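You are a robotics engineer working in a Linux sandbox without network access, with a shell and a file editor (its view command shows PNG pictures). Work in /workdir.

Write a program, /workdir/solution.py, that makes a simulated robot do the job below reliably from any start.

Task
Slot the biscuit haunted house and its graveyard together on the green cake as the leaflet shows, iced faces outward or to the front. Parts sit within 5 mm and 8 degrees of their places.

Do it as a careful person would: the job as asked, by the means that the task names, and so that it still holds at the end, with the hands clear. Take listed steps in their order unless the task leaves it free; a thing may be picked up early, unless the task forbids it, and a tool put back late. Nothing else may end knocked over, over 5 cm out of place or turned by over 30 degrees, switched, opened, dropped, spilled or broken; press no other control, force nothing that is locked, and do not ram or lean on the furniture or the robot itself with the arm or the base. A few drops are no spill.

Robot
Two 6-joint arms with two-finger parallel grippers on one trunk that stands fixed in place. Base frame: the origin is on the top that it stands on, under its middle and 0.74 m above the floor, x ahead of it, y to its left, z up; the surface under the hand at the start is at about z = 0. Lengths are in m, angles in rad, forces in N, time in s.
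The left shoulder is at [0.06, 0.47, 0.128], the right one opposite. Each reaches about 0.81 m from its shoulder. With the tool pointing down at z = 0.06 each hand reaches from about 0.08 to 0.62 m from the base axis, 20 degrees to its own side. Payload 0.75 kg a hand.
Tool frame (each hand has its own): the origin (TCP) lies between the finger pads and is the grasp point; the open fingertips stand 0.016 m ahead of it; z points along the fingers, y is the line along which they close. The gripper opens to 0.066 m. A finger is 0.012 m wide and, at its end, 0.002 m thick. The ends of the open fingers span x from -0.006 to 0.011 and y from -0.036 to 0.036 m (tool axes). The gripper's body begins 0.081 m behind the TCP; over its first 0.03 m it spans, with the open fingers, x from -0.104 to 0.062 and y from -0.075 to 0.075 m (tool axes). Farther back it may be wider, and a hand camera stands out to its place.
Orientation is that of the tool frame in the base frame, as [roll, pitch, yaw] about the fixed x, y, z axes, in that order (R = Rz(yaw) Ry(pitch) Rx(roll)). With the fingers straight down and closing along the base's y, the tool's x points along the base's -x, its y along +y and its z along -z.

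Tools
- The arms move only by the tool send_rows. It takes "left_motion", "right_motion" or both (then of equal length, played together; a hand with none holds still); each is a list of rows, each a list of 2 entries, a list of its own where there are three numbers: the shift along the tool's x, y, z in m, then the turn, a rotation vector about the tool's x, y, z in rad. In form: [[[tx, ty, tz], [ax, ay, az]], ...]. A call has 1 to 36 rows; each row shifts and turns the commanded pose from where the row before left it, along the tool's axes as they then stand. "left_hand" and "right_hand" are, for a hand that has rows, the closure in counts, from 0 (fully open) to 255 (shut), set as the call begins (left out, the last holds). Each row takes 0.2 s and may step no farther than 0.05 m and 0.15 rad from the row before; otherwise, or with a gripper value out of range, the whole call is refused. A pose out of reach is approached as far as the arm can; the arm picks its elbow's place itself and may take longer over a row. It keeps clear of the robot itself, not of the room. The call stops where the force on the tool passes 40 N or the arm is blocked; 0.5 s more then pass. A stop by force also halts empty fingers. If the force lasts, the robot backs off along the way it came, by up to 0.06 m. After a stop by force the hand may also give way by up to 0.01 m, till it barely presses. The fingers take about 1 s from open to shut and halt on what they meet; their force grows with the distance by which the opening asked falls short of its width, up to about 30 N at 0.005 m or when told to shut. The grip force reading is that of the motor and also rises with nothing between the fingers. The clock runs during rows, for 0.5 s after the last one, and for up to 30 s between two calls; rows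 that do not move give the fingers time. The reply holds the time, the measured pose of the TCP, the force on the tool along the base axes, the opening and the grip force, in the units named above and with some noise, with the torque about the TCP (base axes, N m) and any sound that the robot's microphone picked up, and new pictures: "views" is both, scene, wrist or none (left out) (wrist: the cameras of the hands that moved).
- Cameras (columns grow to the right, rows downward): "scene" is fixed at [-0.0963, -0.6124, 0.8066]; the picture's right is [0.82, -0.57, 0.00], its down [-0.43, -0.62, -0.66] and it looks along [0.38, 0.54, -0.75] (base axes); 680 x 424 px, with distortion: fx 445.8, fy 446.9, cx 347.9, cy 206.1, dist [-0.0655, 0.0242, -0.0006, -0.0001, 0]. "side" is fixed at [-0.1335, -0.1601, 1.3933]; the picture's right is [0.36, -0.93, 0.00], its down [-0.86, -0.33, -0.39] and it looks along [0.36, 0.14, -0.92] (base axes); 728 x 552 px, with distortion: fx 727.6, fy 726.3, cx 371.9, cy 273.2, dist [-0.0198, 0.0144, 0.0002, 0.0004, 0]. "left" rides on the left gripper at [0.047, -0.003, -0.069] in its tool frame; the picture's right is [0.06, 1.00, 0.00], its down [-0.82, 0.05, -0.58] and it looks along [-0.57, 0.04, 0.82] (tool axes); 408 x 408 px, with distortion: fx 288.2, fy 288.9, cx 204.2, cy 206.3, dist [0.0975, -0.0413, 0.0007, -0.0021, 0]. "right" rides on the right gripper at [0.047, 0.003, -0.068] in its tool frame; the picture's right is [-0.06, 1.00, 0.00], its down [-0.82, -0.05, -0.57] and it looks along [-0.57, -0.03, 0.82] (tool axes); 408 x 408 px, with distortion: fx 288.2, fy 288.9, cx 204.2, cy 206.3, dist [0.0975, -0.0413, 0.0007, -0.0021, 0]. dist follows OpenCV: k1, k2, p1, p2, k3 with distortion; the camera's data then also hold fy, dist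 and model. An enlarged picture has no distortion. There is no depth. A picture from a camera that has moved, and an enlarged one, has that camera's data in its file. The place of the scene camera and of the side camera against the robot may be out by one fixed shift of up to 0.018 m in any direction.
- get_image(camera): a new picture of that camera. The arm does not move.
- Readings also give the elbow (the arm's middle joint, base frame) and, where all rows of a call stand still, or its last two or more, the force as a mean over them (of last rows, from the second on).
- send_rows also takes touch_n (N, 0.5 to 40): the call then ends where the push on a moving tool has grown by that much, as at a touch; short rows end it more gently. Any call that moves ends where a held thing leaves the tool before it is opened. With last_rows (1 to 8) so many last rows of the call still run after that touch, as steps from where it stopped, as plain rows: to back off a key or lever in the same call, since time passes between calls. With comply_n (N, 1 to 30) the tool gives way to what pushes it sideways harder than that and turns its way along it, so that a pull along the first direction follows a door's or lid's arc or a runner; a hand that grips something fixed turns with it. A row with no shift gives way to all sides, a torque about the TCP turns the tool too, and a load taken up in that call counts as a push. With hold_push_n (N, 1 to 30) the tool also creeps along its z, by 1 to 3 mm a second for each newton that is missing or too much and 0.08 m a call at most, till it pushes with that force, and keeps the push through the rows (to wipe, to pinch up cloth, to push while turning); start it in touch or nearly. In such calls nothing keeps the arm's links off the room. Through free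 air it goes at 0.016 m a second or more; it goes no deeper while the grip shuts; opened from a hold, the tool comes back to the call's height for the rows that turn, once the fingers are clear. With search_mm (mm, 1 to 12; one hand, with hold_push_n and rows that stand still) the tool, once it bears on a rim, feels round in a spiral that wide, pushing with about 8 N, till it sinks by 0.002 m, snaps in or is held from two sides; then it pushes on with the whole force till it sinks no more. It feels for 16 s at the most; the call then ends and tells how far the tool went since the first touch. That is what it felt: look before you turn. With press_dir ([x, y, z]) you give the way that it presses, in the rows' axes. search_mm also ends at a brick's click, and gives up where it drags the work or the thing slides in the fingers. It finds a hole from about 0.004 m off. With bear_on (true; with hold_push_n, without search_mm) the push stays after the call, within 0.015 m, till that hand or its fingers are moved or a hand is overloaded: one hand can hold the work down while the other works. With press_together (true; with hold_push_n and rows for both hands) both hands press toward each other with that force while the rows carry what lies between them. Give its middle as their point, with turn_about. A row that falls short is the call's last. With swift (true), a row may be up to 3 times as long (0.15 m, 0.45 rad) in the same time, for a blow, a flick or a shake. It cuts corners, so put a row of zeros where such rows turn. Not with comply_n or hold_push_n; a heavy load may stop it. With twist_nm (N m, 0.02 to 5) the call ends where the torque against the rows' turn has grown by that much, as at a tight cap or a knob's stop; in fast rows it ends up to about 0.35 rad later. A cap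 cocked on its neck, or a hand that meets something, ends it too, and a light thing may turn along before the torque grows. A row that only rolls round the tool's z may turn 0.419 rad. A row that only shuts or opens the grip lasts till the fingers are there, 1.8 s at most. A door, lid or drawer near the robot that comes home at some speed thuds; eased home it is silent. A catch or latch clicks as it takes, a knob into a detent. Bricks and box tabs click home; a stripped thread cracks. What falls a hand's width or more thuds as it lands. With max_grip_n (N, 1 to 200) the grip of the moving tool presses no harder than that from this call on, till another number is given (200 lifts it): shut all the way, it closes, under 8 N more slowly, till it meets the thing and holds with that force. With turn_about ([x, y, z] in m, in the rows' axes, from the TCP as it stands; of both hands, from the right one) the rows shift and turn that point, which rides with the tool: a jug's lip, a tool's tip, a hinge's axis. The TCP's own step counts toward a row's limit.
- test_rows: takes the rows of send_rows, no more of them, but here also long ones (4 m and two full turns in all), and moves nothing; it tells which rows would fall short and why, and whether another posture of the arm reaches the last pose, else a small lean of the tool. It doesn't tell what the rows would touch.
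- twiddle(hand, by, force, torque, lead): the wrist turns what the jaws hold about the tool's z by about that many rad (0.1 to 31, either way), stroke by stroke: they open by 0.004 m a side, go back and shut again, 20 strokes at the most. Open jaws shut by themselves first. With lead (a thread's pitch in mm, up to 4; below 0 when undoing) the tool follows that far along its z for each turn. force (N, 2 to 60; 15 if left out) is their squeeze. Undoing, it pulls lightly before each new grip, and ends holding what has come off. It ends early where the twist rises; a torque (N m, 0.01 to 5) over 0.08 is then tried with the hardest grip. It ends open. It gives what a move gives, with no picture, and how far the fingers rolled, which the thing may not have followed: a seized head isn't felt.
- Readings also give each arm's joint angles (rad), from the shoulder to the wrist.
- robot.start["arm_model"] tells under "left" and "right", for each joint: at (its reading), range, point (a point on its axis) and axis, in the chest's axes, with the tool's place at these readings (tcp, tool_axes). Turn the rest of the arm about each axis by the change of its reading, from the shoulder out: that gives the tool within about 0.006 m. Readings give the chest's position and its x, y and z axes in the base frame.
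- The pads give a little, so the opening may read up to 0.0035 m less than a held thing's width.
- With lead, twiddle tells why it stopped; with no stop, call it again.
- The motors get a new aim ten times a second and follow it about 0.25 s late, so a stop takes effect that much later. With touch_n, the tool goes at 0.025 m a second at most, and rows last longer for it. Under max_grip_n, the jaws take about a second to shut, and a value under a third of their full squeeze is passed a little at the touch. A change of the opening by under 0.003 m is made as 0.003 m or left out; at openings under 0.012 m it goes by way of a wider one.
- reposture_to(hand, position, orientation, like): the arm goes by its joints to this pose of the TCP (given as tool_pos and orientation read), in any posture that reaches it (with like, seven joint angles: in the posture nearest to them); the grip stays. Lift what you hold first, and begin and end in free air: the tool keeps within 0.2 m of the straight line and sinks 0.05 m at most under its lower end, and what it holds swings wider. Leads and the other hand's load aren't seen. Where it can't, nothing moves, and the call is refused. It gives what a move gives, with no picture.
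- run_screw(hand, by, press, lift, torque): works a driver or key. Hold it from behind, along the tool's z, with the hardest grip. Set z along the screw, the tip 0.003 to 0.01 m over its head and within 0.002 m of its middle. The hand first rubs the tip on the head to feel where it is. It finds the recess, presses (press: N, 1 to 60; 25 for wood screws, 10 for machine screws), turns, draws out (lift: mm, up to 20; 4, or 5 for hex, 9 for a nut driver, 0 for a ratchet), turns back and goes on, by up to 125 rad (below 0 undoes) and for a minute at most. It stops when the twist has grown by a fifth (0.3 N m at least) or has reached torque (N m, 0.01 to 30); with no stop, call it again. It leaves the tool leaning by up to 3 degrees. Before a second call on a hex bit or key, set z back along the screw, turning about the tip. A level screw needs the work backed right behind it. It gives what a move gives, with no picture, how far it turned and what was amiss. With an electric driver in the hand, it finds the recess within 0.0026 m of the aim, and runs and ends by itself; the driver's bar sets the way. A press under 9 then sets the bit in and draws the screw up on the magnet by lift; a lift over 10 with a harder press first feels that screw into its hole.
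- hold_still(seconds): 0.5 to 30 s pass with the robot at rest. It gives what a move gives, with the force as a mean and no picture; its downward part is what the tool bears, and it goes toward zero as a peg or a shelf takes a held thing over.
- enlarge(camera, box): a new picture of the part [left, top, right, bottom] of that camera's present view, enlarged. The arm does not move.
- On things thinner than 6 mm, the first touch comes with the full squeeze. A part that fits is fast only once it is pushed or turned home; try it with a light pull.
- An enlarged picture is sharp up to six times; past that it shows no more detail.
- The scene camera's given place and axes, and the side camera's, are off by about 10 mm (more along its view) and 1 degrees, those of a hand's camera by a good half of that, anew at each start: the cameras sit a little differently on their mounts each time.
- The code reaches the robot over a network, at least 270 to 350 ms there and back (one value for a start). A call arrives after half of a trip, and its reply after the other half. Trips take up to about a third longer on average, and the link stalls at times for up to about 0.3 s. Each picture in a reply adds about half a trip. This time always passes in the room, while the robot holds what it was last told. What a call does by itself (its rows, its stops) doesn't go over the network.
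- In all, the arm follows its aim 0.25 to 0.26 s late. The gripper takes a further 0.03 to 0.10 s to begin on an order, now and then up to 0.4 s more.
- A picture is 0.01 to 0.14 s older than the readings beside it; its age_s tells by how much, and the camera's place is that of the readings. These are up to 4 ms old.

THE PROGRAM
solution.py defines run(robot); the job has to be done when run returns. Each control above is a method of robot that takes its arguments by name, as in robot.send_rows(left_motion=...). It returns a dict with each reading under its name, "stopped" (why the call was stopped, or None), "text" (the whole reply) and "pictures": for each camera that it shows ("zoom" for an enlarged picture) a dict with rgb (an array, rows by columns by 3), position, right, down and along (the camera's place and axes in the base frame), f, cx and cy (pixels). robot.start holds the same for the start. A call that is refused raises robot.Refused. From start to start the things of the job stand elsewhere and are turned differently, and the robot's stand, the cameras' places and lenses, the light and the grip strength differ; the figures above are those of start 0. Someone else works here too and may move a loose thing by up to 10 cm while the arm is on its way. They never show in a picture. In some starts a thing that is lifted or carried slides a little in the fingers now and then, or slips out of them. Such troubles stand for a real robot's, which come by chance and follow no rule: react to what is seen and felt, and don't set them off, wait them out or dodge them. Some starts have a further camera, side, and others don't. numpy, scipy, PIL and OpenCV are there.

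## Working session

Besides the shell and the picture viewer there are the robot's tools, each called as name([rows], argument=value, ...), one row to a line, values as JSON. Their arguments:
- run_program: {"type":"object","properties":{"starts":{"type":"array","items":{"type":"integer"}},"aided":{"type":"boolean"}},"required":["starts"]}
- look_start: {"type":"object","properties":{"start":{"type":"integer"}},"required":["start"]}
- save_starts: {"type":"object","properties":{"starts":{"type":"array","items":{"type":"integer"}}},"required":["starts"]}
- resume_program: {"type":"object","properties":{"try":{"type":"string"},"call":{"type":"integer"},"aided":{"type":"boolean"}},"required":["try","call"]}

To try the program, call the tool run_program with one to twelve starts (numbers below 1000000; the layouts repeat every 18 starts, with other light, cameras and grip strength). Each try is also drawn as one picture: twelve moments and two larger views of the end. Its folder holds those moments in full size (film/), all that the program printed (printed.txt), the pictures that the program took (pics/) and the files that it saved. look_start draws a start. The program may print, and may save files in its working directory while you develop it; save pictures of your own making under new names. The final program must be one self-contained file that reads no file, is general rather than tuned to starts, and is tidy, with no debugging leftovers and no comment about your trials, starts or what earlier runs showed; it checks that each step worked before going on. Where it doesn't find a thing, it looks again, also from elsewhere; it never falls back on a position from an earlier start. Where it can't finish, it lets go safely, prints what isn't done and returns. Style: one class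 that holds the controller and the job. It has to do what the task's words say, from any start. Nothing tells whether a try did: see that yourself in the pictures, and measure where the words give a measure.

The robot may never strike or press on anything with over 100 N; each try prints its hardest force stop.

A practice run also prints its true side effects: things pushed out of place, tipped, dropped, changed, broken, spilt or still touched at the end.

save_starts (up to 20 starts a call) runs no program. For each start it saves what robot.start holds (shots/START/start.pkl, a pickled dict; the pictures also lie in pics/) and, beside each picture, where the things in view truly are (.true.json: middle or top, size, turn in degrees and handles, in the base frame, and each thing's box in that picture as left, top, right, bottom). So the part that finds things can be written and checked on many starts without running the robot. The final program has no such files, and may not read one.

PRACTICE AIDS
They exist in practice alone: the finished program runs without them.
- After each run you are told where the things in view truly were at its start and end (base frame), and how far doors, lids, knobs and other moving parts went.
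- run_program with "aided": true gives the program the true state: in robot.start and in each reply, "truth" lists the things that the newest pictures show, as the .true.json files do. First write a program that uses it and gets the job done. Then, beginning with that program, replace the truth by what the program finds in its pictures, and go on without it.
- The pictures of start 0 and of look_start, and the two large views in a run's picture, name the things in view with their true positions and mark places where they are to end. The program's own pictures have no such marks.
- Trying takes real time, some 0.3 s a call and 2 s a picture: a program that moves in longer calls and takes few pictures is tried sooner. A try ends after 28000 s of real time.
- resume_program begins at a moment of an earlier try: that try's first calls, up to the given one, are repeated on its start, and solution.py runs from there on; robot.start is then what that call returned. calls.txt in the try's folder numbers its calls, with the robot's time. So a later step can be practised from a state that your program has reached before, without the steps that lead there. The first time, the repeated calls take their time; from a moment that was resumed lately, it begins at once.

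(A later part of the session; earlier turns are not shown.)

run_program(starts=[0,1,149,150,151,152,159,160,161,164,165,166])

```text
start 0: the program ran to its end; ended at 3167 s after 1426 calls; force stops 0; side effects: hh pumpkin broken; picture: runs/063_start0/film.png
truly, at the start (base frame, m): gingerbread house front middle [0.432, 0.345, 0.078], turned -91.0 degrees; gingerbread side wall middle [0.283, 0.41, 0.047], turned -91.0 degrees; gingerbread side wall middle [0.281, 0.286, 0.047], turned -91.0 degrees; split tree biscuit middle [0.358, 0.406, 0.057], turned -91.0 degrees; pointed tree biscuit middle [0.356, 0.286, 0.055], turned -91.0 degrees; ghost biscuit middle [0.211, 0.257, 0.041], turned -91.0 degrees; gravestone biscuit middle [0.214, 0.445, 0.035], turned -91.0 degrees; gravestone biscuit middle [0.213, 0.383, 0.035], turned -91.0 degrees; gravestone biscuit middle [0.212, 0.321, 0.035], turned -91.0 degrees; plain gingerbread gable middle [0.45, -0.32, 0.078], turned -90.0 degrees; bat biscuit middle [0.285, -0.32, 0.041], turned -90.0 degrees; roof biscuit middle [0.34, -0.32, 0.053], turned -90.0 degrees; roof biscuit middle [0.395, -0.32, 0.053], turned -90.0 degrees; sugar pumpkin middle [0.304, -0.503, 0.023], turned -19.0 degrees; fence biscuit middle [0.23, -0.235, 0.032], turned -90.0 degrees; fence biscuit middle [0.23, -0.328, 0.032], turned -90.0 degrees
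truly, at the end (base frame, m): gingerbread house front middle [0.33, 0.045, 0.078], turned -90.0 degrees; gingerbread side wall middle [0.38, -0.003, 0.047], turned 0.0 degrees; gingerbread side wall middle [0.38, 0.093, 0.047], turned -180.0 degrees; split tree biscuit middle [0.392, -0.1, 0.057], turned -90.0 degrees; pointed tree biscuit middle [0.392, -0.1, 0.071], turned 2.0 degrees; ghost biscuit middle [0.288, 0.1, 0.041], turned -90.0 degrees; gravestone biscuit middle [0.258, -0.095, 0.035], turned -90.0 degrees; gravestone biscuit middle [0.31, -0.122, 0.035], turned -90.0 degrees; gravestone biscuit middle [0.31, -0.062, 0.035], turned -90.0 degrees; plain gingerbread gable middle [0.43, 0.045, 0.078], turned -90.0 degrees; bat biscuit middle [0.38, 0.045, 0.161], turned 180.0 degrees; roof biscuit middle [0.379, 0.084, 0.116], turned -180.0 degrees; roof biscuit middle [0.379, 0.005, 0.116], turned 0.0 degrees; sugar pumpkin middle [0.286, -0.006, 0.029], turned 16.0 degrees; fence biscuit middle [0.246, 0.108, 0.032], turned -90.0 degrees; fence biscuit middle [0.246, -0.018, 0.032], turned -90.0 degrees
plain gable: it has slipped out of the fingers
side wall: it has slipped out of the fingers
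side wall: it does not go in
gravestone: it has slipped out of the fingers
gravestone: it does not go in
fence: it does not seem to sit right
fence: it has slipped out of the fingers
fence: it does not go in
The house and its graveyard are built.
calls 1426 pics 200 robot s 3110 all s 3293 cpu 175

start 1: the program ran to its end; ended at 2478 s after 1134 calls; force stops 0; side effects: hh pumpkin broken; picture: runs/063_start1/film.png
truly, at the start (base frame, m): gingerbread house front middle [0.426, 0.37, 0.078], turned -98.0 degrees; gingerbread side wall middle [0.287, 0.453, 0.047], turned -98.0 degrees; gingerbread side wall middle [0.269, 0.331, 0.047], turned -98.0 degrees; split tree biscuit middle [0.361, 0.44, 0.057], turned -98.0 degrees; pointed tree biscuit middle [0.344, 0.322, 0.055], turned -98.0 degrees; ghost biscuit middle [0.196, 0.311, 0.041], turned -98.0 degrees; gravestone biscuit middle [0.223, 0.497, 0.035], turned -98.0 degrees; gravestone biscuit middle [0.214, 0.436, 0.035], turned -98.0 degrees; gravestone biscuit middle [0.205, 0.374, 0.035], turned -98.0 degrees; plain gingerbread gable middle [0.515, -0.307, 0.078], turned -91.0 degrees; bat biscuit middle [0.35, -0.305, 0.041], turned -91.0 degrees; roof biscuit middle [0.405, -0.306, 0.053], turned -91.0 degrees; roof biscuit middle [0.46, -0.306, 0.053], turned -91.0 degrees; sugar pumpkin middle [0.179, -0.164, 0.023], turned -27.0 degrees; fence biscuit middle [0.295, -0.22, 0.032], turned -91.0 degrees; fence biscuit middle [0.295, -0.313, 0.032], turned -91.0 degrees
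truly, at the end (base frame, m): gingerbread house front middle [0.33, 0.095, 0.078], turned -90.0 degrees; gingerbread side wall middle [0.38, 0.047, 0.047], turned 0.0 degrees; gingerbread side wall middle [0.38, 0.143, 0.047], turned -180.0 degrees; split tree biscuit middle [0.392, -0.05, 0.057], turned -90.0 degrees; pointed tree biscuit middle [0.392, -0.05, 0.071], turned 0.0 degrees; ghost biscuit middle [0.288, 0.15, 0.041], turned -90.0 degrees; gravestone biscuit middle [0.258, -0.045, 0.035], turned -90.0 degrees; gravestone biscuit middle [0.31, -0.072, 0.035], turned -90.0 degrees; gravestone biscuit middle [0.31, -0.012, 0.035], turned -90.0 degrees; plain gingerbread gable middle [0.43, 0.095, 0.078], turned -90.0 degrees; bat biscuit middle [0.38, 0.095, 0.161], turned 180.0 degrees; roof biscuit middle [0.379, 0.056, 0.116], turned 0.0 degrees; roof biscuit middle [0.379, 0.134, 0.116], turned -180.0 degrees; sugar pumpkin middle [0.286, 0.043, 0.029], turned -148.0 degrees; fence biscuit middle [0.246, 0.158, 0.032], turned -90.0 degrees; fence biscuit middle [0.246, 0.032, 0.032], turned -91.0 degrees
roof: it has slipped out of the fingers
gravestone: it does not go in
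fence: it has slipped out of the fingers
The house and its graveyard are built.
calls 1134 pics 162 robot s 2622 all s 2776 cpu 137

start 149: the program ran to its end; ended at 2662 s after 1147 calls; force stops 0; side effects: none; picture: runs/063_start149/film.png
truly, at the start (base frame, m): gingerbread house front middle [0.469, 0.375, 0.078], turned -86.0 degrees; gingerbread side wall middle [0.315, 0.426, 0.047], turned -86.0 degrees; gingerbread side wall middle [0.324, 0.303, 0.047], turned -86.0 degrees; split tree biscuit middle [0.39, 0.43, 0.057], turned -86.0 degrees; pointed tree biscuit middle [0.399, 0.31, 0.055], turned -86.0 degrees; ghost biscuit middle [0.257, 0.268, 0.041], turned -86.0 degrees; gravestone biscuit middle [0.243, 0.455, 0.035], turned -86.0 degrees; gravestone biscuit middle [0.248, 0.393, 0.035], turned -86.0 degrees; gravestone biscuit middle [0.252, 0.332, 0.035], turned -86.0 degrees; plain gingerbread gable middle [0.431, -0.323, 0.078], turned -87.0 degrees; bat biscuit middle [0.266, -0.332, 0.041], turned -87.0 degrees; roof biscuit middle [0.321, -0.329, 0.053], turned -87.0 degrees; roof biscuit middle [0.376, -0.326, 0.053], turned -87.0 degrees; sugar pumpkin middle [0.561, -0.306, 0.023], turned 15.0 degrees; fence biscuit middle [0.206, -0.25, 0.032], turned -87.0 degrees; fence biscuit middle [0.211, -0.343, 0.032], turned -87.0 degrees
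truly, at the end (base frame, m): gingerbread house front middle [0.33, 0.045, 0.078], turned -90.0 degrees; gingerbread side wall middle [0.38, -0.003, 0.047], turned 0.0 degrees; gingerbread side wall middle [0.38, 0.093, 0.047], turned -180.0 degrees; split tree biscuit middle [0.392, -0.1, 0.057], turned -90.0 degrees; pointed tree biscuit middle [0.392, -0.1, 0.071], turned 0.0 degrees; ghost biscuit middle [0.288, 0.1, 0.041], turned -90.0 degrees; gravestone biscuit middle [0.258, -0.095, 0.035], turned -91.0 degrees; gravestone biscuit middle [0.31, -0.122, 0.035], turned -90.0 degrees; gravestone biscuit middle [0.31, -0.062, 0.035], turned -91.0 degrees; plain gingerbread gable middle [0.43, 0.045, 0.078], turned -90.0 degrees; bat biscuit middle [0.38, 0.045, 0.161], turned 180.0 degrees; roof biscuit middle [0.379, 0.084, 0.116], turned -180.0 degrees; roof biscuit middle [0.38, 0.005, 0.116], turned 0.0 degrees; sugar pumpkin middle [0.286, -0.005, 0.029], turned -102.0 degrees; fence biscuit middle [0.246, 0.108, 0.032], turned -90.0 degrees; fence biscuit middle [0.246, -0.018, 0.032], turned -90.0 degrees
fence: it does not go in
The house and its graveyard are built.
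calls 1147 pics 182 robot s 2923 all s 3085 cpu 150

start 150: the program ran to its end; ended at 2780 s after 1239 calls; force stops 0; side effects: none; picture: runs/063_start150/film.png
truly, at the start (base frame, m): gingerbread house front middle [0.426, 0.371, 0.078], turned -90.0 degrees; gingerbread side wall middle [0.276, 0.431, 0.047], turned -90.0 degrees; gingerbread side wall middle [0.277, 0.307, 0.047], turned -90.0 degrees; split tree biscuit middle [0.351, 0.43, 0.057], turned -90.0 degrees; pointed tree biscuit middle [0.352, 0.31, 0.055], turned -90.0 degrees; ghost biscuit middle [0.207, 0.277, 0.041], turned -90.0 degrees; gravestone biscuit middle [0.205, 0.465, 0.035], turned -90.0 degrees; gravestone biscuit middle [0.206, 0.403, 0.035], turned -90.0 degrees; gravestone biscuit middle [0.206, 0.341, 0.035], turned -90.0 degrees; plain gingerbread gable middle [0.45, -0.27, 0.078], turned -90.0 degrees; bat biscuit middle [0.285, -0.27, 0.041], turned -90.0 degrees; roof biscuit middle [0.34, -0.27, 0.053], turned -90.0 degrees; roof biscuit middle [0.395, -0.27, 0.053], turned -90.0 degrees; sugar pumpkin middle [0.252, -0.434, 0.023], turned 173.0 degrees; fence biscuit middle [0.23, -0.185, 0.032], turned -90.0 degrees; fence biscuit middle [0.23, -0.278, 0.032], turned -90.0 degrees
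truly, at the end (base frame, m): gingerbread house front middle [0.33, 0.095, 0.078], turned -90.0 degrees; gingerbread side wall middle [0.38, 0.047, 0.047], turned 0.0 degrees; gingerbread side wall middle [0.38, 0.143, 0.047], turned -180.0 degrees; split tree biscuit middle [0.392, -0.05, 0.057], turned -90.0 degrees; pointed tree biscuit middle [0.392, -0.051, 0.071], turned 0.0 degrees; ghost biscuit middle [0.288, 0.15, 0.041], turned -89.0 degrees; gravestone biscuit middle [0.31, -0.012, 0.035], turned -91.0 degrees; gravestone biscuit middle [0.258, -0.045, 0.035], turned -90.0 degrees; gravestone biscuit middle [0.31, -0.072, 0.035], turned -89.0 degrees; plain gingerbread gable middle [0.43, 0.095, 0.078], turned -90.0 degrees; bat biscuit middle [0.379, 0.095, 0.161], turned 0.0 degrees; roof biscuit middle [0.379, 0.055, 0.116], turned 0.0 degrees; roof biscuit middle [0.379, 0.134, 0.116], turned -180.0 degrees; sugar pumpkin middle [0.286, 0.046, 0.029], turned -82.0 degrees; fence biscuit middle [0.246, 0.158, 0.032], turned -90.0 degrees; fence biscuit middle [0.246, 0.032, 0.032], turned -90.0 degrees
split tree: it does not go in
pumpkin: it has shifted in the fingers
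The house and its graveyard are built.
calls 1239 pics 186 robot s 2858 all s 3019 cpu 149

start 151: the program ran to its end; ended at 3010 s after 1338 calls; force stops 0; side effects: none; picture: runs/063_start151/film.png
truly, at the start (base frame, m): gingerbread house front middle [0.427, 0.371, 0.078], turned -84.0 degrees; gingerbread side wall middle [0.272, 0.417, 0.047], turned -84.0 degrees; gingerbread side wall middle [0.284, 0.294, 0.047], turned -84.0 degrees; split tree biscuit middle [0.346, 0.423, 0.057], turned -84.0 degrees; pointed tree biscuit middle [0.358, 0.303, 0.055], turned -84.0 degrees; ghost biscuit middle [0.217, 0.257, 0.041], turned -84.0 degrees; gravestone biscuit middle [0.198, 0.444, 0.035], turned -84.0 degrees; gravestone biscuit middle [0.205, 0.382, 0.035], turned -84.0 degrees; gravestone biscuit middle [0.211, 0.321, 0.035], turned -84.0 degrees; plain gingerbread gable middle [0.516, -0.356, 0.078], turned -91.0 degrees; bat biscuit middle [0.351, -0.353, 0.041], turned -91.0 degrees; roof biscuit middle [0.406, -0.354, 0.053], turned -91.0 degrees; roof biscuit middle [0.461, -0.355, 0.053], turned -91.0 degrees; sugar pumpkin middle [0.052, -0.099, 0.023], turned 41.0 degrees; fence biscuit middle [0.297, -0.267, 0.032], turned -91.0 degrees; fence biscuit middle [0.295, -0.36, 0.032], turned -91.0 degrees
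truly, at the end (base frame, m): gingerbread house front middle [0.33, 0.045, 0.078], turned -90.0 degrees; gingerbread side wall middle [0.38, 0.093, 0.047], turned -180.0 degrees; gingerbread side wall middle [0.38, -0.003, 0.047], turned 0.0 degrees; split tree biscuit middle [0.392, -0.1, 0.057], turned -90.0 degrees; pointed tree biscuit middle [0.392, -0.1, 0.071], turned -179.0 degrees; ghost biscuit middle [0.288, 0.1, 0.041], turned -89.0 degrees; gravestone biscuit middle [0.31, -0.062, 0.035], turned -91.0 degrees; gravestone biscuit middle [0.31, -0.122, 0.035], turned -90.0 degrees; gravestone biscuit middle [0.258, -0.095, 0.035], turned -89.0 degrees; plain gingerbread gable middle [0.43, 0.045, 0.078], turned -90.0 degrees; bat biscuit middle [0.38, 0.046, 0.161], turned 0.0 degrees; roof biscuit middle [0.381, 0.085, 0.116], turned -180.0 degrees; roof biscuit middle [0.379, 0.006, 0.116], turned 0.0 degrees; sugar pumpkin middle [0.286, -0.006, 0.029], turned -38.0 degrees; fence biscuit middle [0.246, 0.108, 0.032], turned -90.0 degrees; fence biscuit middle [0.246, -0.018, 0.032], turned -90.0 degrees
side wall: it does not go in
gravestone: it has shifted in the fingers
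gravestone: it does not go in
The house and its graveyard are built.
calls 1338 pics 197 robot s 3166 all s 3328 cpu 147

start 152: the program ran to its end; ended at 1857 s after 877 calls; force stops 0; side effects: hh trunk broken; picture: runs/063_start152/film.png
truly, at the start (base frame, m): gingerbread house front middle [0.442, 0.475, 0.078], turned -93.0 degrees; gingerbread side wall middle [0.295, 0.544, 0.047], turned -93.0 degrees; gingerbread side wall middle [0.289, 0.42, 0.047], turned -93.0 degrees; split tree biscuit middle [0.37, 0.538, 0.057], turned -93.0 degrees; pointed tree biscuit middle [0.364, 0.418, 0.055], turned -93.0 degrees; ghost biscuit middle [0.218, 0.393, 0.041], turned -93.0 degrees; gravestone biscuit middle [0.227, 0.581, 0.035], turned -93.0 degrees; gravestone biscuit middle [0.224, 0.519, 0.035], turned -93.0 degrees; gravestone biscuit middle [0.221, 0.457, 0.035], turned -93.0 degrees; plain gingerbread gable middle [0.382, -0.164, 0.078], turned -76.0 degrees; bat biscuit middle [0.222, -0.205, 0.041], turned -76.0 degrees; roof biscuit middle [0.275, -0.192, 0.053], turned -76.0 degrees; roof biscuit middle [0.329, -0.178, 0.053], turned -76.0 degrees; sugar pumpkin middle [0.241, -0.376, 0.018], turned 147.0 degrees; fence biscuit middle [0.148, -0.137, 0.032], turned -76.0 degrees; fence biscuit middle [0.171, -0.227, 0.032], turned -76.0 degrees
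truly, at the end (base frame, m): gingerbread house front middle [0.33, 0.195, 0.078], turned -90.0 degrees; gingerbread side wall middle [0.38, 0.147, 0.047], turned 0.0 degrees; gingerbread side wall middle [0.38, 0.243, 0.047], turned -180.0 degrees; split tree biscuit middle [0.31, 0.541, 0.056], turned -86.0 degrees; pointed tree biscuit middle [0.331, 0.423, 0.055], turned -86.0 degrees; ghost biscuit middle [0.189, 0.38, 0.041], turned -86.0 degrees; gravestone biscuit middle [0.175, 0.568, 0.035], turned -86.0 degrees; gravestone biscuit middle [0.18, 0.506, 0.035], turned -86.0 degrees; gravestone biscuit middle [0.184, 0.444, 0.035], turned -86.0 degrees; plain gingerbread gable middle [0.43, 0.195, 0.078], turned -90.0 degrees; bat biscuit middle [0.38, 0.194, 0.161], turned 0.0 degrees; roof biscuit middle [0.38, 0.234, 0.116], turned 180.0 degrees; roof biscuit middle [0.38, 0.155, 0.116], turned 0.0 degrees; sugar pumpkin middle [0.241, -0.376, 0.018], turned 147.0 degrees; fence biscuit middle [0.148, -0.137, 0.032], turned -76.0 degrees; fence biscuit middle [0.171, -0.227, 0.032], turned -76.0 degrees
side wall: it does not go in
split tree: it has slipped out of the fingers
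split tree: the fingers did not close on it
split tree: it is not where it was
Not in place: split tree, pointed tree, gravestone, gravestone, gravestone, ghost, fence, fence, pumpkin
calls 877 pics 120 robot s 1748 all s 1828 cpu 71

start 159: the program ran to its end; ended at 2658 s after 1180 calls; force stops 0; side effects: none; picture: runs/063_start159/film.png
truly, at the start (base frame, m): gingerbread house front middle [0.407, 0.485, 0.078], turned -87.0 degrees; gingerbread side wall middle [0.254, 0.54, 0.047], turned -87.0 degrees; gingerbread side wall middle [0.26, 0.416, 0.047], turned -87.0 degrees; split tree biscuit middle [0.329, 0.541, 0.057], turned -87.0 degrees; pointed tree biscuit middle [0.335, 0.422, 0.055], turned -87.0 degrees; ghost biscuit middle [0.192, 0.382, 0.041], turned -87.0 degrees; gravestone biscuit middle [0.182, 0.57, 0.035], turned -87.0 degrees; gravestone biscuit middle [0.186, 0.508, 0.035], turned -87.0 degrees; gravestone biscuit middle [0.189, 0.446, 0.035], turned -87.0 degrees; plain gingerbread gable middle [0.462, -0.208, 0.078], turned -92.0 degrees; bat biscuit middle [0.298, -0.202, 0.041], turned -92.0 degrees; roof biscuit middle [0.352, -0.204, 0.053], turned -92.0 degrees; roof biscuit middle [0.407, -0.206, 0.053], turned -92.0 degrees; sugar pumpkin middle [0.069, -0.161, 0.023], turned 105.0 degrees; fence biscuit middle [0.246, -0.114, 0.032], turned -92.0 degrees; fence biscuit middle [0.242, -0.207, 0.032], turned -92.0 degrees
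truly, at the end (base frame, m): gingerbread house front middle [0.33, 0.195, 0.078], turned -90.0 degrees; gingerbread side wall middle [0.38, 0.147, 0.047], turned 0.0 degrees; gingerbread side wall middle [0.38, 0.243, 0.047], turned -180.0 degrees; split tree biscuit middle [0.392, 0.05, 0.057], turned -90.0 degrees; pointed tree biscuit middle [0.392, 0.05, 0.071], turned 0.0 degrees; ghost biscuit middle [0.288, 0.25, 0.041], turned -90.0 degrees; gravestone biscuit middle [0.258, 0.055, 0.035], turned -90.0 degrees; gravestone biscuit middle [0.31, 0.088, 0.035], turned -90.0 degrees; gravestone biscuit middle [0.31, 0.028, 0.035], turned -90.0 degrees; plain gingerbread gable middle [0.43, 0.195, 0.078], turned -90.0 degrees; bat biscuit middle [0.38, 0.194, 0.161], turned 0.0 degrees; roof biscuit middle [0.379, 0.155, 0.116], turned 0.0 degrees; roof biscuit middle [0.379, 0.234, 0.116], turned -180.0 degrees; sugar pumpkin middle [0.286, 0.145, 0.029], turned -170.0 degrees; fence biscuit middle [0.245, 0.258, 0.032], turned -90.0 degrees; fence biscuit middle [0.246, 0.132, 0.032], turned -91.0 degrees
side wall: it does not go in
fence: it does not go in
The house and its graveyard are built.
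calls 1180 pics 180 robot s 2778 all s 2943 cpu 155

start 160: the program ran to its end; ended at 2438 s after 1101 calls; force stops 0; side effects: none; picture: runs/063_start160/film.png
truly, at the start (base frame, m): gingerbread house front middle [0.433, 0.497, 0.078], turned -92.0 degrees; gingerbread side wall middle [0.286, 0.565, 0.047], turned -92.0 degrees; gingerbread side wall middle [0.28, 0.441, 0.047], turned -92.0 degrees; split tree biscuit middle [0.361, 0.56, 0.057], turned -92.0 degrees; pointed tree biscuit middle [0.355, 0.44, 0.055], turned -92.0 degrees; ghost biscuit middle [0.209, 0.414, 0.041], turned -92.0 degrees; gravestone biscuit middle [0.217, 0.602, 0.035], turned -92.0 degrees; gravestone biscuit middle [0.215, 0.54, 0.035], turned -92.0 degrees; gravestone biscuit middle [0.212, 0.478, 0.035], turned -92.0 degrees; plain gingerbread gable middle [0.431, -0.166, 0.078], turned -93.0 degrees; bat biscuit middle [0.266, -0.159, 0.041], turned -93.0 degrees; roof biscuit middle [0.321, -0.161, 0.053], turned -93.0 degrees; roof biscuit middle [0.376, -0.164, 0.053], turned -93.0 degrees; sugar pumpkin middle [0.319, -0.308, 0.012], turned 38.0 degrees; fence biscuit middle [0.215, -0.071, 0.032], turned -93.0 degrees; fence biscuit middle [0.211, -0.164, 0.032], turned -93.0 degrees
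truly, at the end (base frame, m): gingerbread house front middle [0.33, 0.195, 0.078], turned -90.0 degrees; gingerbread side wall middle [0.38, 0.243, 0.047], turned -180.0 degrees; gingerbread side wall middle [0.38, 0.147, 0.047], turned 0.0 degrees; split tree biscuit middle [0.392, 0.05, 0.057], turned -90.0 degrees; pointed tree biscuit middle [0.392, 0.05, 0.071], turned 0.0 degrees; ghost biscuit middle [0.288, 0.25, 0.041], turned -90.0 degrees; gravestone biscuit middle [0.31, 0.088, 0.035], turned -90.0 degrees; gravestone biscuit middle [0.31, 0.028, 0.035], turned -90.0 degrees; gravestone biscuit middle [0.258, 0.055, 0.035], turned -90.0 degrees; plain gingerbread gable middle [0.43, 0.195, 0.078], turned -90.0 degrees; bat biscuit middle [0.38, 0.194, 0.161], turned 0.0 degrees; roof biscuit middle [0.379, 0.156, 0.116], turned 0.0 degrees; roof biscuit middle [0.379, 0.234, 0.116], turned -180.0 degrees; sugar pumpkin middle [0.286, 0.146, 0.029], turned -175.0 degrees; fence biscuit middle [0.246, 0.258, 0.032], turned -90.0 degrees; fence biscuit middle [0.246, 0.132, 0.032], turned -90.0 degrees
roof: it does not go in
pumpkin: it has shifted in the fingers
fence: it does not go in
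The house and its graveyard are built.
calls 1101 pics 180 robot s 2735 all s 2881 cpu 130

start 161: the program ran to its end; ended at 2978 s after 1300 calls; force stops 0; side effects: none; picture: runs/063_start161/film.png
truly, at the start (base frame, m): gingerbread house front middle [0.47, 0.365, 0.078], turned -87.0 degrees; gingerbread side wall middle [0.317, 0.42, 0.047], turned -87.0 degrees; gingerbread side wall middle [0.323, 0.296, 0.047], turned -87.0 degrees; split tree biscuit middle [0.392, 0.421, 0.057], turned -87.0 degrees; pointed tree biscuit middle [0.398, 0.302, 0.055], turned -87.0 degrees; ghost biscuit middle [0.255, 0.263, 0.041], turned -87.0 degrees; gravestone biscuit middle [0.245, 0.45, 0.035], turned -87.0 degrees; gravestone biscuit middle [0.248, 0.388, 0.035], turned -87.0 degrees; gravestone biscuit middle [0.251, 0.326, 0.035], turned -87.0 degrees; plain gingerbread gable middle [0.437, -0.376, 0.078], turned -95.0 degrees; bat biscuit middle [0.272, -0.361, 0.041], turned -95.0 degrees; roof biscuit middle [0.327, -0.366, 0.053], turned -95.0 degrees; roof biscuit middle [0.382, -0.371, 0.053], turned -95.0 degrees; sugar pumpkin middle [0.133, -0.326, 0.023], turned 157.0 degrees; fence biscuit middle [0.225, -0.271, 0.032], turned -95.0 degrees; fence biscuit middle [0.217, -0.364, 0.032], turned -95.0 degrees
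truly, at the end (base frame, m): gingerbread house front middle [0.28, 0.045, 0.078], turned -90.0 degrees; gingerbread side wall middle [0.33, 0.093, 0.047], turned -180.0 degrees; gingerbread side wall middle [0.33, -0.003, 0.047], turned 0.0 degrees; split tree biscuit middle [0.342, -0.1, 0.057], turned -90.0 degrees; pointed tree biscuit middle [0.342, -0.099, 0.071], turned 1.0 degrees; ghost biscuit middle [0.238, 0.1, 0.041], turned -89.0 degrees; gravestone biscuit middle [0.26, -0.062, 0.035], turned -90.0 degrees; gravestone biscuit middle [0.208, -0.095, 0.035], turned -90.0 degrees; gravestone biscuit middle [0.26, -0.122, 0.035], turned -91.0 degrees; plain gingerbread gable middle [0.38, 0.045, 0.078], turned -90.0 degrees; bat biscuit middle [0.33, 0.045, 0.161], turned -180.0 degrees; roof biscuit middle [0.329, 0.084, 0.116], turned -180.0 degrees; roof biscuit middle [0.329, 0.006, 0.116], turned 0.0 degrees; sugar pumpkin middle [0.236, -0.005, 0.029], turned 36.0 degrees; fence biscuit middle [0.196, 0.108, 0.032], turned -90.0 degrees; fence biscuit middle [0.196, -0.018, 0.032], turned -90.0 degrees
gravestone: it has shifted in the fingers
gravestone: it does not go in
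pumpkin: it has shifted in the fingers
The house and its graveyard are built.
calls 1300 pics 198 robot s 3038 all s 3210 cpu 160

start 164: the program ran to its end; ended at 2734 s after 1203 calls; force stops 0; side effects: none; picture: runs/063_start164/film.png
truly, at the start (base frame, m): gingerbread house front middle [0.415, 0.51, 0.078], turned -95.0 degrees; gingerbread side wall middle [0.271, 0.585, 0.047], turned -95.0 degrees; gingerbread side wall middle [0.26, 0.461, 0.047], turned -95.0 degrees; split tree biscuit middle [0.346, 0.576, 0.057], turned -95.0 degrees; pointed tree biscuit middle [0.335, 0.457, 0.055], turned -95.0 degrees; ghost biscuit middle [0.188, 0.438, 0.041], turned -95.0 degrees; gravestone biscuit middle [0.205, 0.625, 0.035], turned -95.0 degrees; gravestone biscuit middle [0.199, 0.563, 0.035], turned -95.0 degrees; gravestone biscuit middle [0.193, 0.502, 0.035], turned -95.0 degrees; plain gingerbread gable middle [0.341, -0.196, 0.078], turned -87.0 degrees; bat biscuit middle [0.177, -0.204, 0.041], turned -87.0 degrees; roof biscuit middle [0.231, -0.201, 0.053], turned -87.0 degrees; roof biscuit middle [0.286, -0.199, 0.053], turned -87.0 degrees; sugar pumpkin middle [0.552, -0.148, 0.023], turned 56.0 degrees; fence biscuit middle [0.118, -0.121, 0.032], turned -87.0 degrees; fence biscuit middle [0.122, -0.214, 0.032], turned -87.0 degrees
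truly, at the end (base frame, m): gingerbread house front middle [0.28, 0.195, 0.078], turned -90.0 degrees; gingerbread side wall middle [0.33, 0.147, 0.047], turned 0.0 degrees; gingerbread side wall middle [0.33, 0.243, 0.047], turned -180.0 degrees; split tree biscuit middle [0.342, 0.05, 0.057], turned -90.0 degrees; pointed tree biscuit middle [0.342, 0.05, 0.071], turned 180.0 degrees; ghost biscuit middle [0.238, 0.25, 0.041], turned -89.0 degrees; gravestone biscuit middle [0.208, 0.055, 0.035], turned -90.0 degrees; gravestone biscuit middle [0.26, 0.088, 0.035], turned -90.0 degrees; gravestone biscuit middle [0.26, 0.028, 0.035], turned -90.0 degrees; plain gingerbread gable middle [0.38, 0.195, 0.078], turned -90.0 degrees; bat biscuit middle [0.33, 0.195, 0.161], turned 0.0 degrees; roof biscuit middle [0.329, 0.156, 0.116], turned 0.0 degrees; roof biscuit middle [0.329, 0.234, 0.116], turned 180.0 degrees; sugar pumpkin middle [0.236, 0.146, 0.029], turned 33.0 degrees; fence biscuit middle [0.196, 0.258, 0.032], turned -90.0 degrees; fence biscuit middle [0.196, 0.132, 0.032], turned -90.0 degrees
side wall: it does not go in
ghost: it does not go in
fence: it does not go in
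The house and its graveyard are built.
calls 1203 pics 183 robot s 2848 all s 2979 cpu 123

start 165: the program ran to its end; ended at 2547 s after 1162 calls; force stops 0; side effects: none; picture: runs/063_start165/film.png
truly, at the start (base frame, m): gingerbread house front middle [0.394, 0.355, 0.078], turned -104.0 degrees; gingerbread side wall middle [0.264, 0.452, 0.047], turned -104.0 degrees; gingerbread side wall middle [0.233, 0.332, 0.047], turned -104.0 degrees; split tree biscuit middle [0.336, 0.431, 0.057], turned -104.0 degrees; pointed tree biscuit middle [0.307, 0.315, 0.055], turned -104.0 degrees; ghost biscuit middle [0.158, 0.32, 0.041], turned -104.0 degrees; gravestone biscuit middle [0.204, 0.502, 0.035], turned -104.0 degrees; gravestone biscuit middle [0.189, 0.442, 0.035], turned -104.0 degrees; gravestone biscuit middle [0.174, 0.382, 0.035], turned -104.0 degrees; plain gingerbread gable middle [0.472, -0.3, 0.078], turned -87.0 degrees; bat biscuit middle [0.307, -0.308, 0.041], turned -87.0 degrees; roof biscuit middle [0.362, -0.305, 0.053], turned -87.0 degrees; roof biscuit middle [0.417, -0.303, 0.053], turned -87.0 degrees; sugar pumpkin middle [0.016, -0.194, 0.023], turned -13.0 degrees; fence biscuit middle [0.248, -0.226, 0.032], turned -87.0 degrees; fence biscuit middle [0.253, -0.319, 0.032], turned -87.0 degrees
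truly, at the end (base frame, m): gingerbread house front middle [0.33, 0.095, 0.078], turned -90.0 degrees; gingerbread side wall middle [0.38, 0.047, 0.047], turned 0.0 degrees; gingerbread side wall middle [0.38, 0.143, 0.047], turned 180.0 degrees; split tree biscuit middle [0.392, -0.049, 0.057], turned -90.0 degrees; pointed tree biscuit middle [0.393, -0.05, 0.071], turned 0.0 degrees; ghost biscuit middle [0.288, 0.15, 0.041], turned -89.0 degrees; gravestone biscuit middle [0.31, -0.012, 0.035], turned -90.0 degrees; gravestone biscuit middle [0.31, -0.072, 0.035], turned -90.0 degrees; gravestone biscuit middle [0.258, -0.045, 0.035], turned -90.0 degrees; plain gingerbread gable middle [0.43, 0.095, 0.078], turned -90.0 degrees; bat biscuit middle [0.38, 0.095, 0.161], turned 0.0 degrees; roof biscuit middle [0.38, 0.056, 0.116], turned 0.0 degrees; roof biscuit middle [0.38, 0.134, 0.116], turned 180.0 degrees; sugar pumpkin middle [0.286, 0.045, 0.029], turned -93.0 degrees; fence biscuit middle [0.246, 0.158, 0.032], turned -90.0 degrees; fence biscuit middle [0.246, 0.032, 0.032], turned -91.0 degrees
ghost: the left arm stopped: out of reach
ghost: the left arm cannot reach there
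The house and its graveyard are built.
calls 1162 pics 176 robot s 2692 all s 2837 cpu 130

start 166: the program ran to its end; ended at 2274 s after 1011 calls; force stops 0; side effects: none; picture: runs/063_start166/film.png
truly, at the start (base frame, m): gingerbread house front middle [0.44, 0.359, 0.078], turned -90.0 degrees; gingerbread side wall middle [0.29, 0.421, 0.047], turned -90.0 degrees; gingerbread side wall middle [0.29, 0.297, 0.047], turned -90.0 degrees; split tree biscuit middle [0.365, 0.419, 0.057], turned -90.0 degrees; pointed tree biscuit middle [0.365, 0.299, 0.055], turned -90.0 degrees; ghost biscuit middle [0.22, 0.267, 0.041], turned -90.0 degrees; gravestone biscuit middle [0.22, 0.455, 0.035], turned -90.0 degrees; gravestone biscuit middle [0.22, 0.393, 0.035], turned -90.0 degrees; gravestone biscuit middle [0.22, 0.331, 0.035], turned -90.0 degrees; plain gingerbread gable middle [0.45, -0.27, 0.078], turned -90.0 degrees; bat biscuit middle [0.285, -0.27, 0.041], turned -90.0 degrees; roof biscuit middle [0.34, -0.27, 0.053], turned -90.0 degrees; roof biscuit middle [0.395, -0.27, 0.053], turned -90.0 degrees; sugar pumpkin middle [0.225, -0.46, 0.023], turned 39.0 degrees; fence biscuit middle [0.23, -0.185, 0.032], turned -90.0 degrees; fence biscuit middle [0.23, -0.278, 0.032], turned -90.0 degrees
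truly, at the end (base frame, m): gingerbread house front middle [0.33, 0.095, 0.078], turned -90.0 degrees; gingerbread side wall middle [0.38, 0.047, 0.047], turned 0.0 degrees; gingerbread side wall middle [0.38, 0.143, 0.047], turned -180.0 degrees; split tree biscuit middle [0.392, -0.05, 0.057], turned -90.0 degrees; pointed tree biscuit middle [0.392, -0.05, 0.071], turned 0.0 degrees; ghost biscuit middle [0.288, 0.15, 0.041], turned -90.0 degrees; gravestone biscuit middle [0.31, -0.012, 0.035], turned -90.0 degrees; gravestone biscuit middle [0.258, -0.045, 0.035], turned -90.0 degrees; gravestone biscuit middle [0.31, -0.072, 0.035], turned -90.0 degrees; plain gingerbread gable middle [0.43, 0.095, 0.078], turned -90.0 degrees; bat biscuit middle [0.38, 0.095, 0.161], turned 0.0 degrees; roof biscuit middle [0.379, 0.135, 0.116], turned -180.0 degrees; roof biscuit middle [0.379, 0.056, 0.116], turned 0.0 degrees; sugar pumpkin middle [0.286, 0.044, 0.029], turned -80.0 degrees; fence biscuit middle [0.246, 0.158, 0.032], turned -90.0 degrees; fence biscuit middle [0.246, 0.032, 0.032], turned -91.0 degrees
The house and its graveyard are built.
calls 1011 pics 165 robot s 2512 all s 2640 cpu 120
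```

```bash
cd /workdir/dev; ls src; wc -l src/*; ls ../runs/063_start152; cat ../runs/063_start152/printed.txt | tail -30
```

```text
0_head.py
a_math.py
b_shapes.py
c_vision.py
d_kit.py
e_hand.py
m_motion.py
n_look.py
p_job.py
q_steps.py
    18 src/0_head.py
   185 src/a_math.py
   127 src/b_shapes.py
   258 src/c_vision.py
   135 src/d_kit.py
   107 src/e_hand.py
   312 src/m_motion.py
   341 src/n_look.py
   111 src/p_job.py
   425 src/q_steps.py
  2019 total
calls.txt
film
film.png
keep.pkl
log.txt
pics
printed.txt
read.txt
solution.py
side wall: it does not go in
split tree: it has slipped out of the fingers
split tree: the fingers did not close on it
split tree: it is not where it was
Not in place: split tree, pointed tree, gravestone, gravestone, gravestone, ghost, fence, fence, pumpkin
calls 877 pics 120 robot s 1748 all s 1828 cpu 71
```

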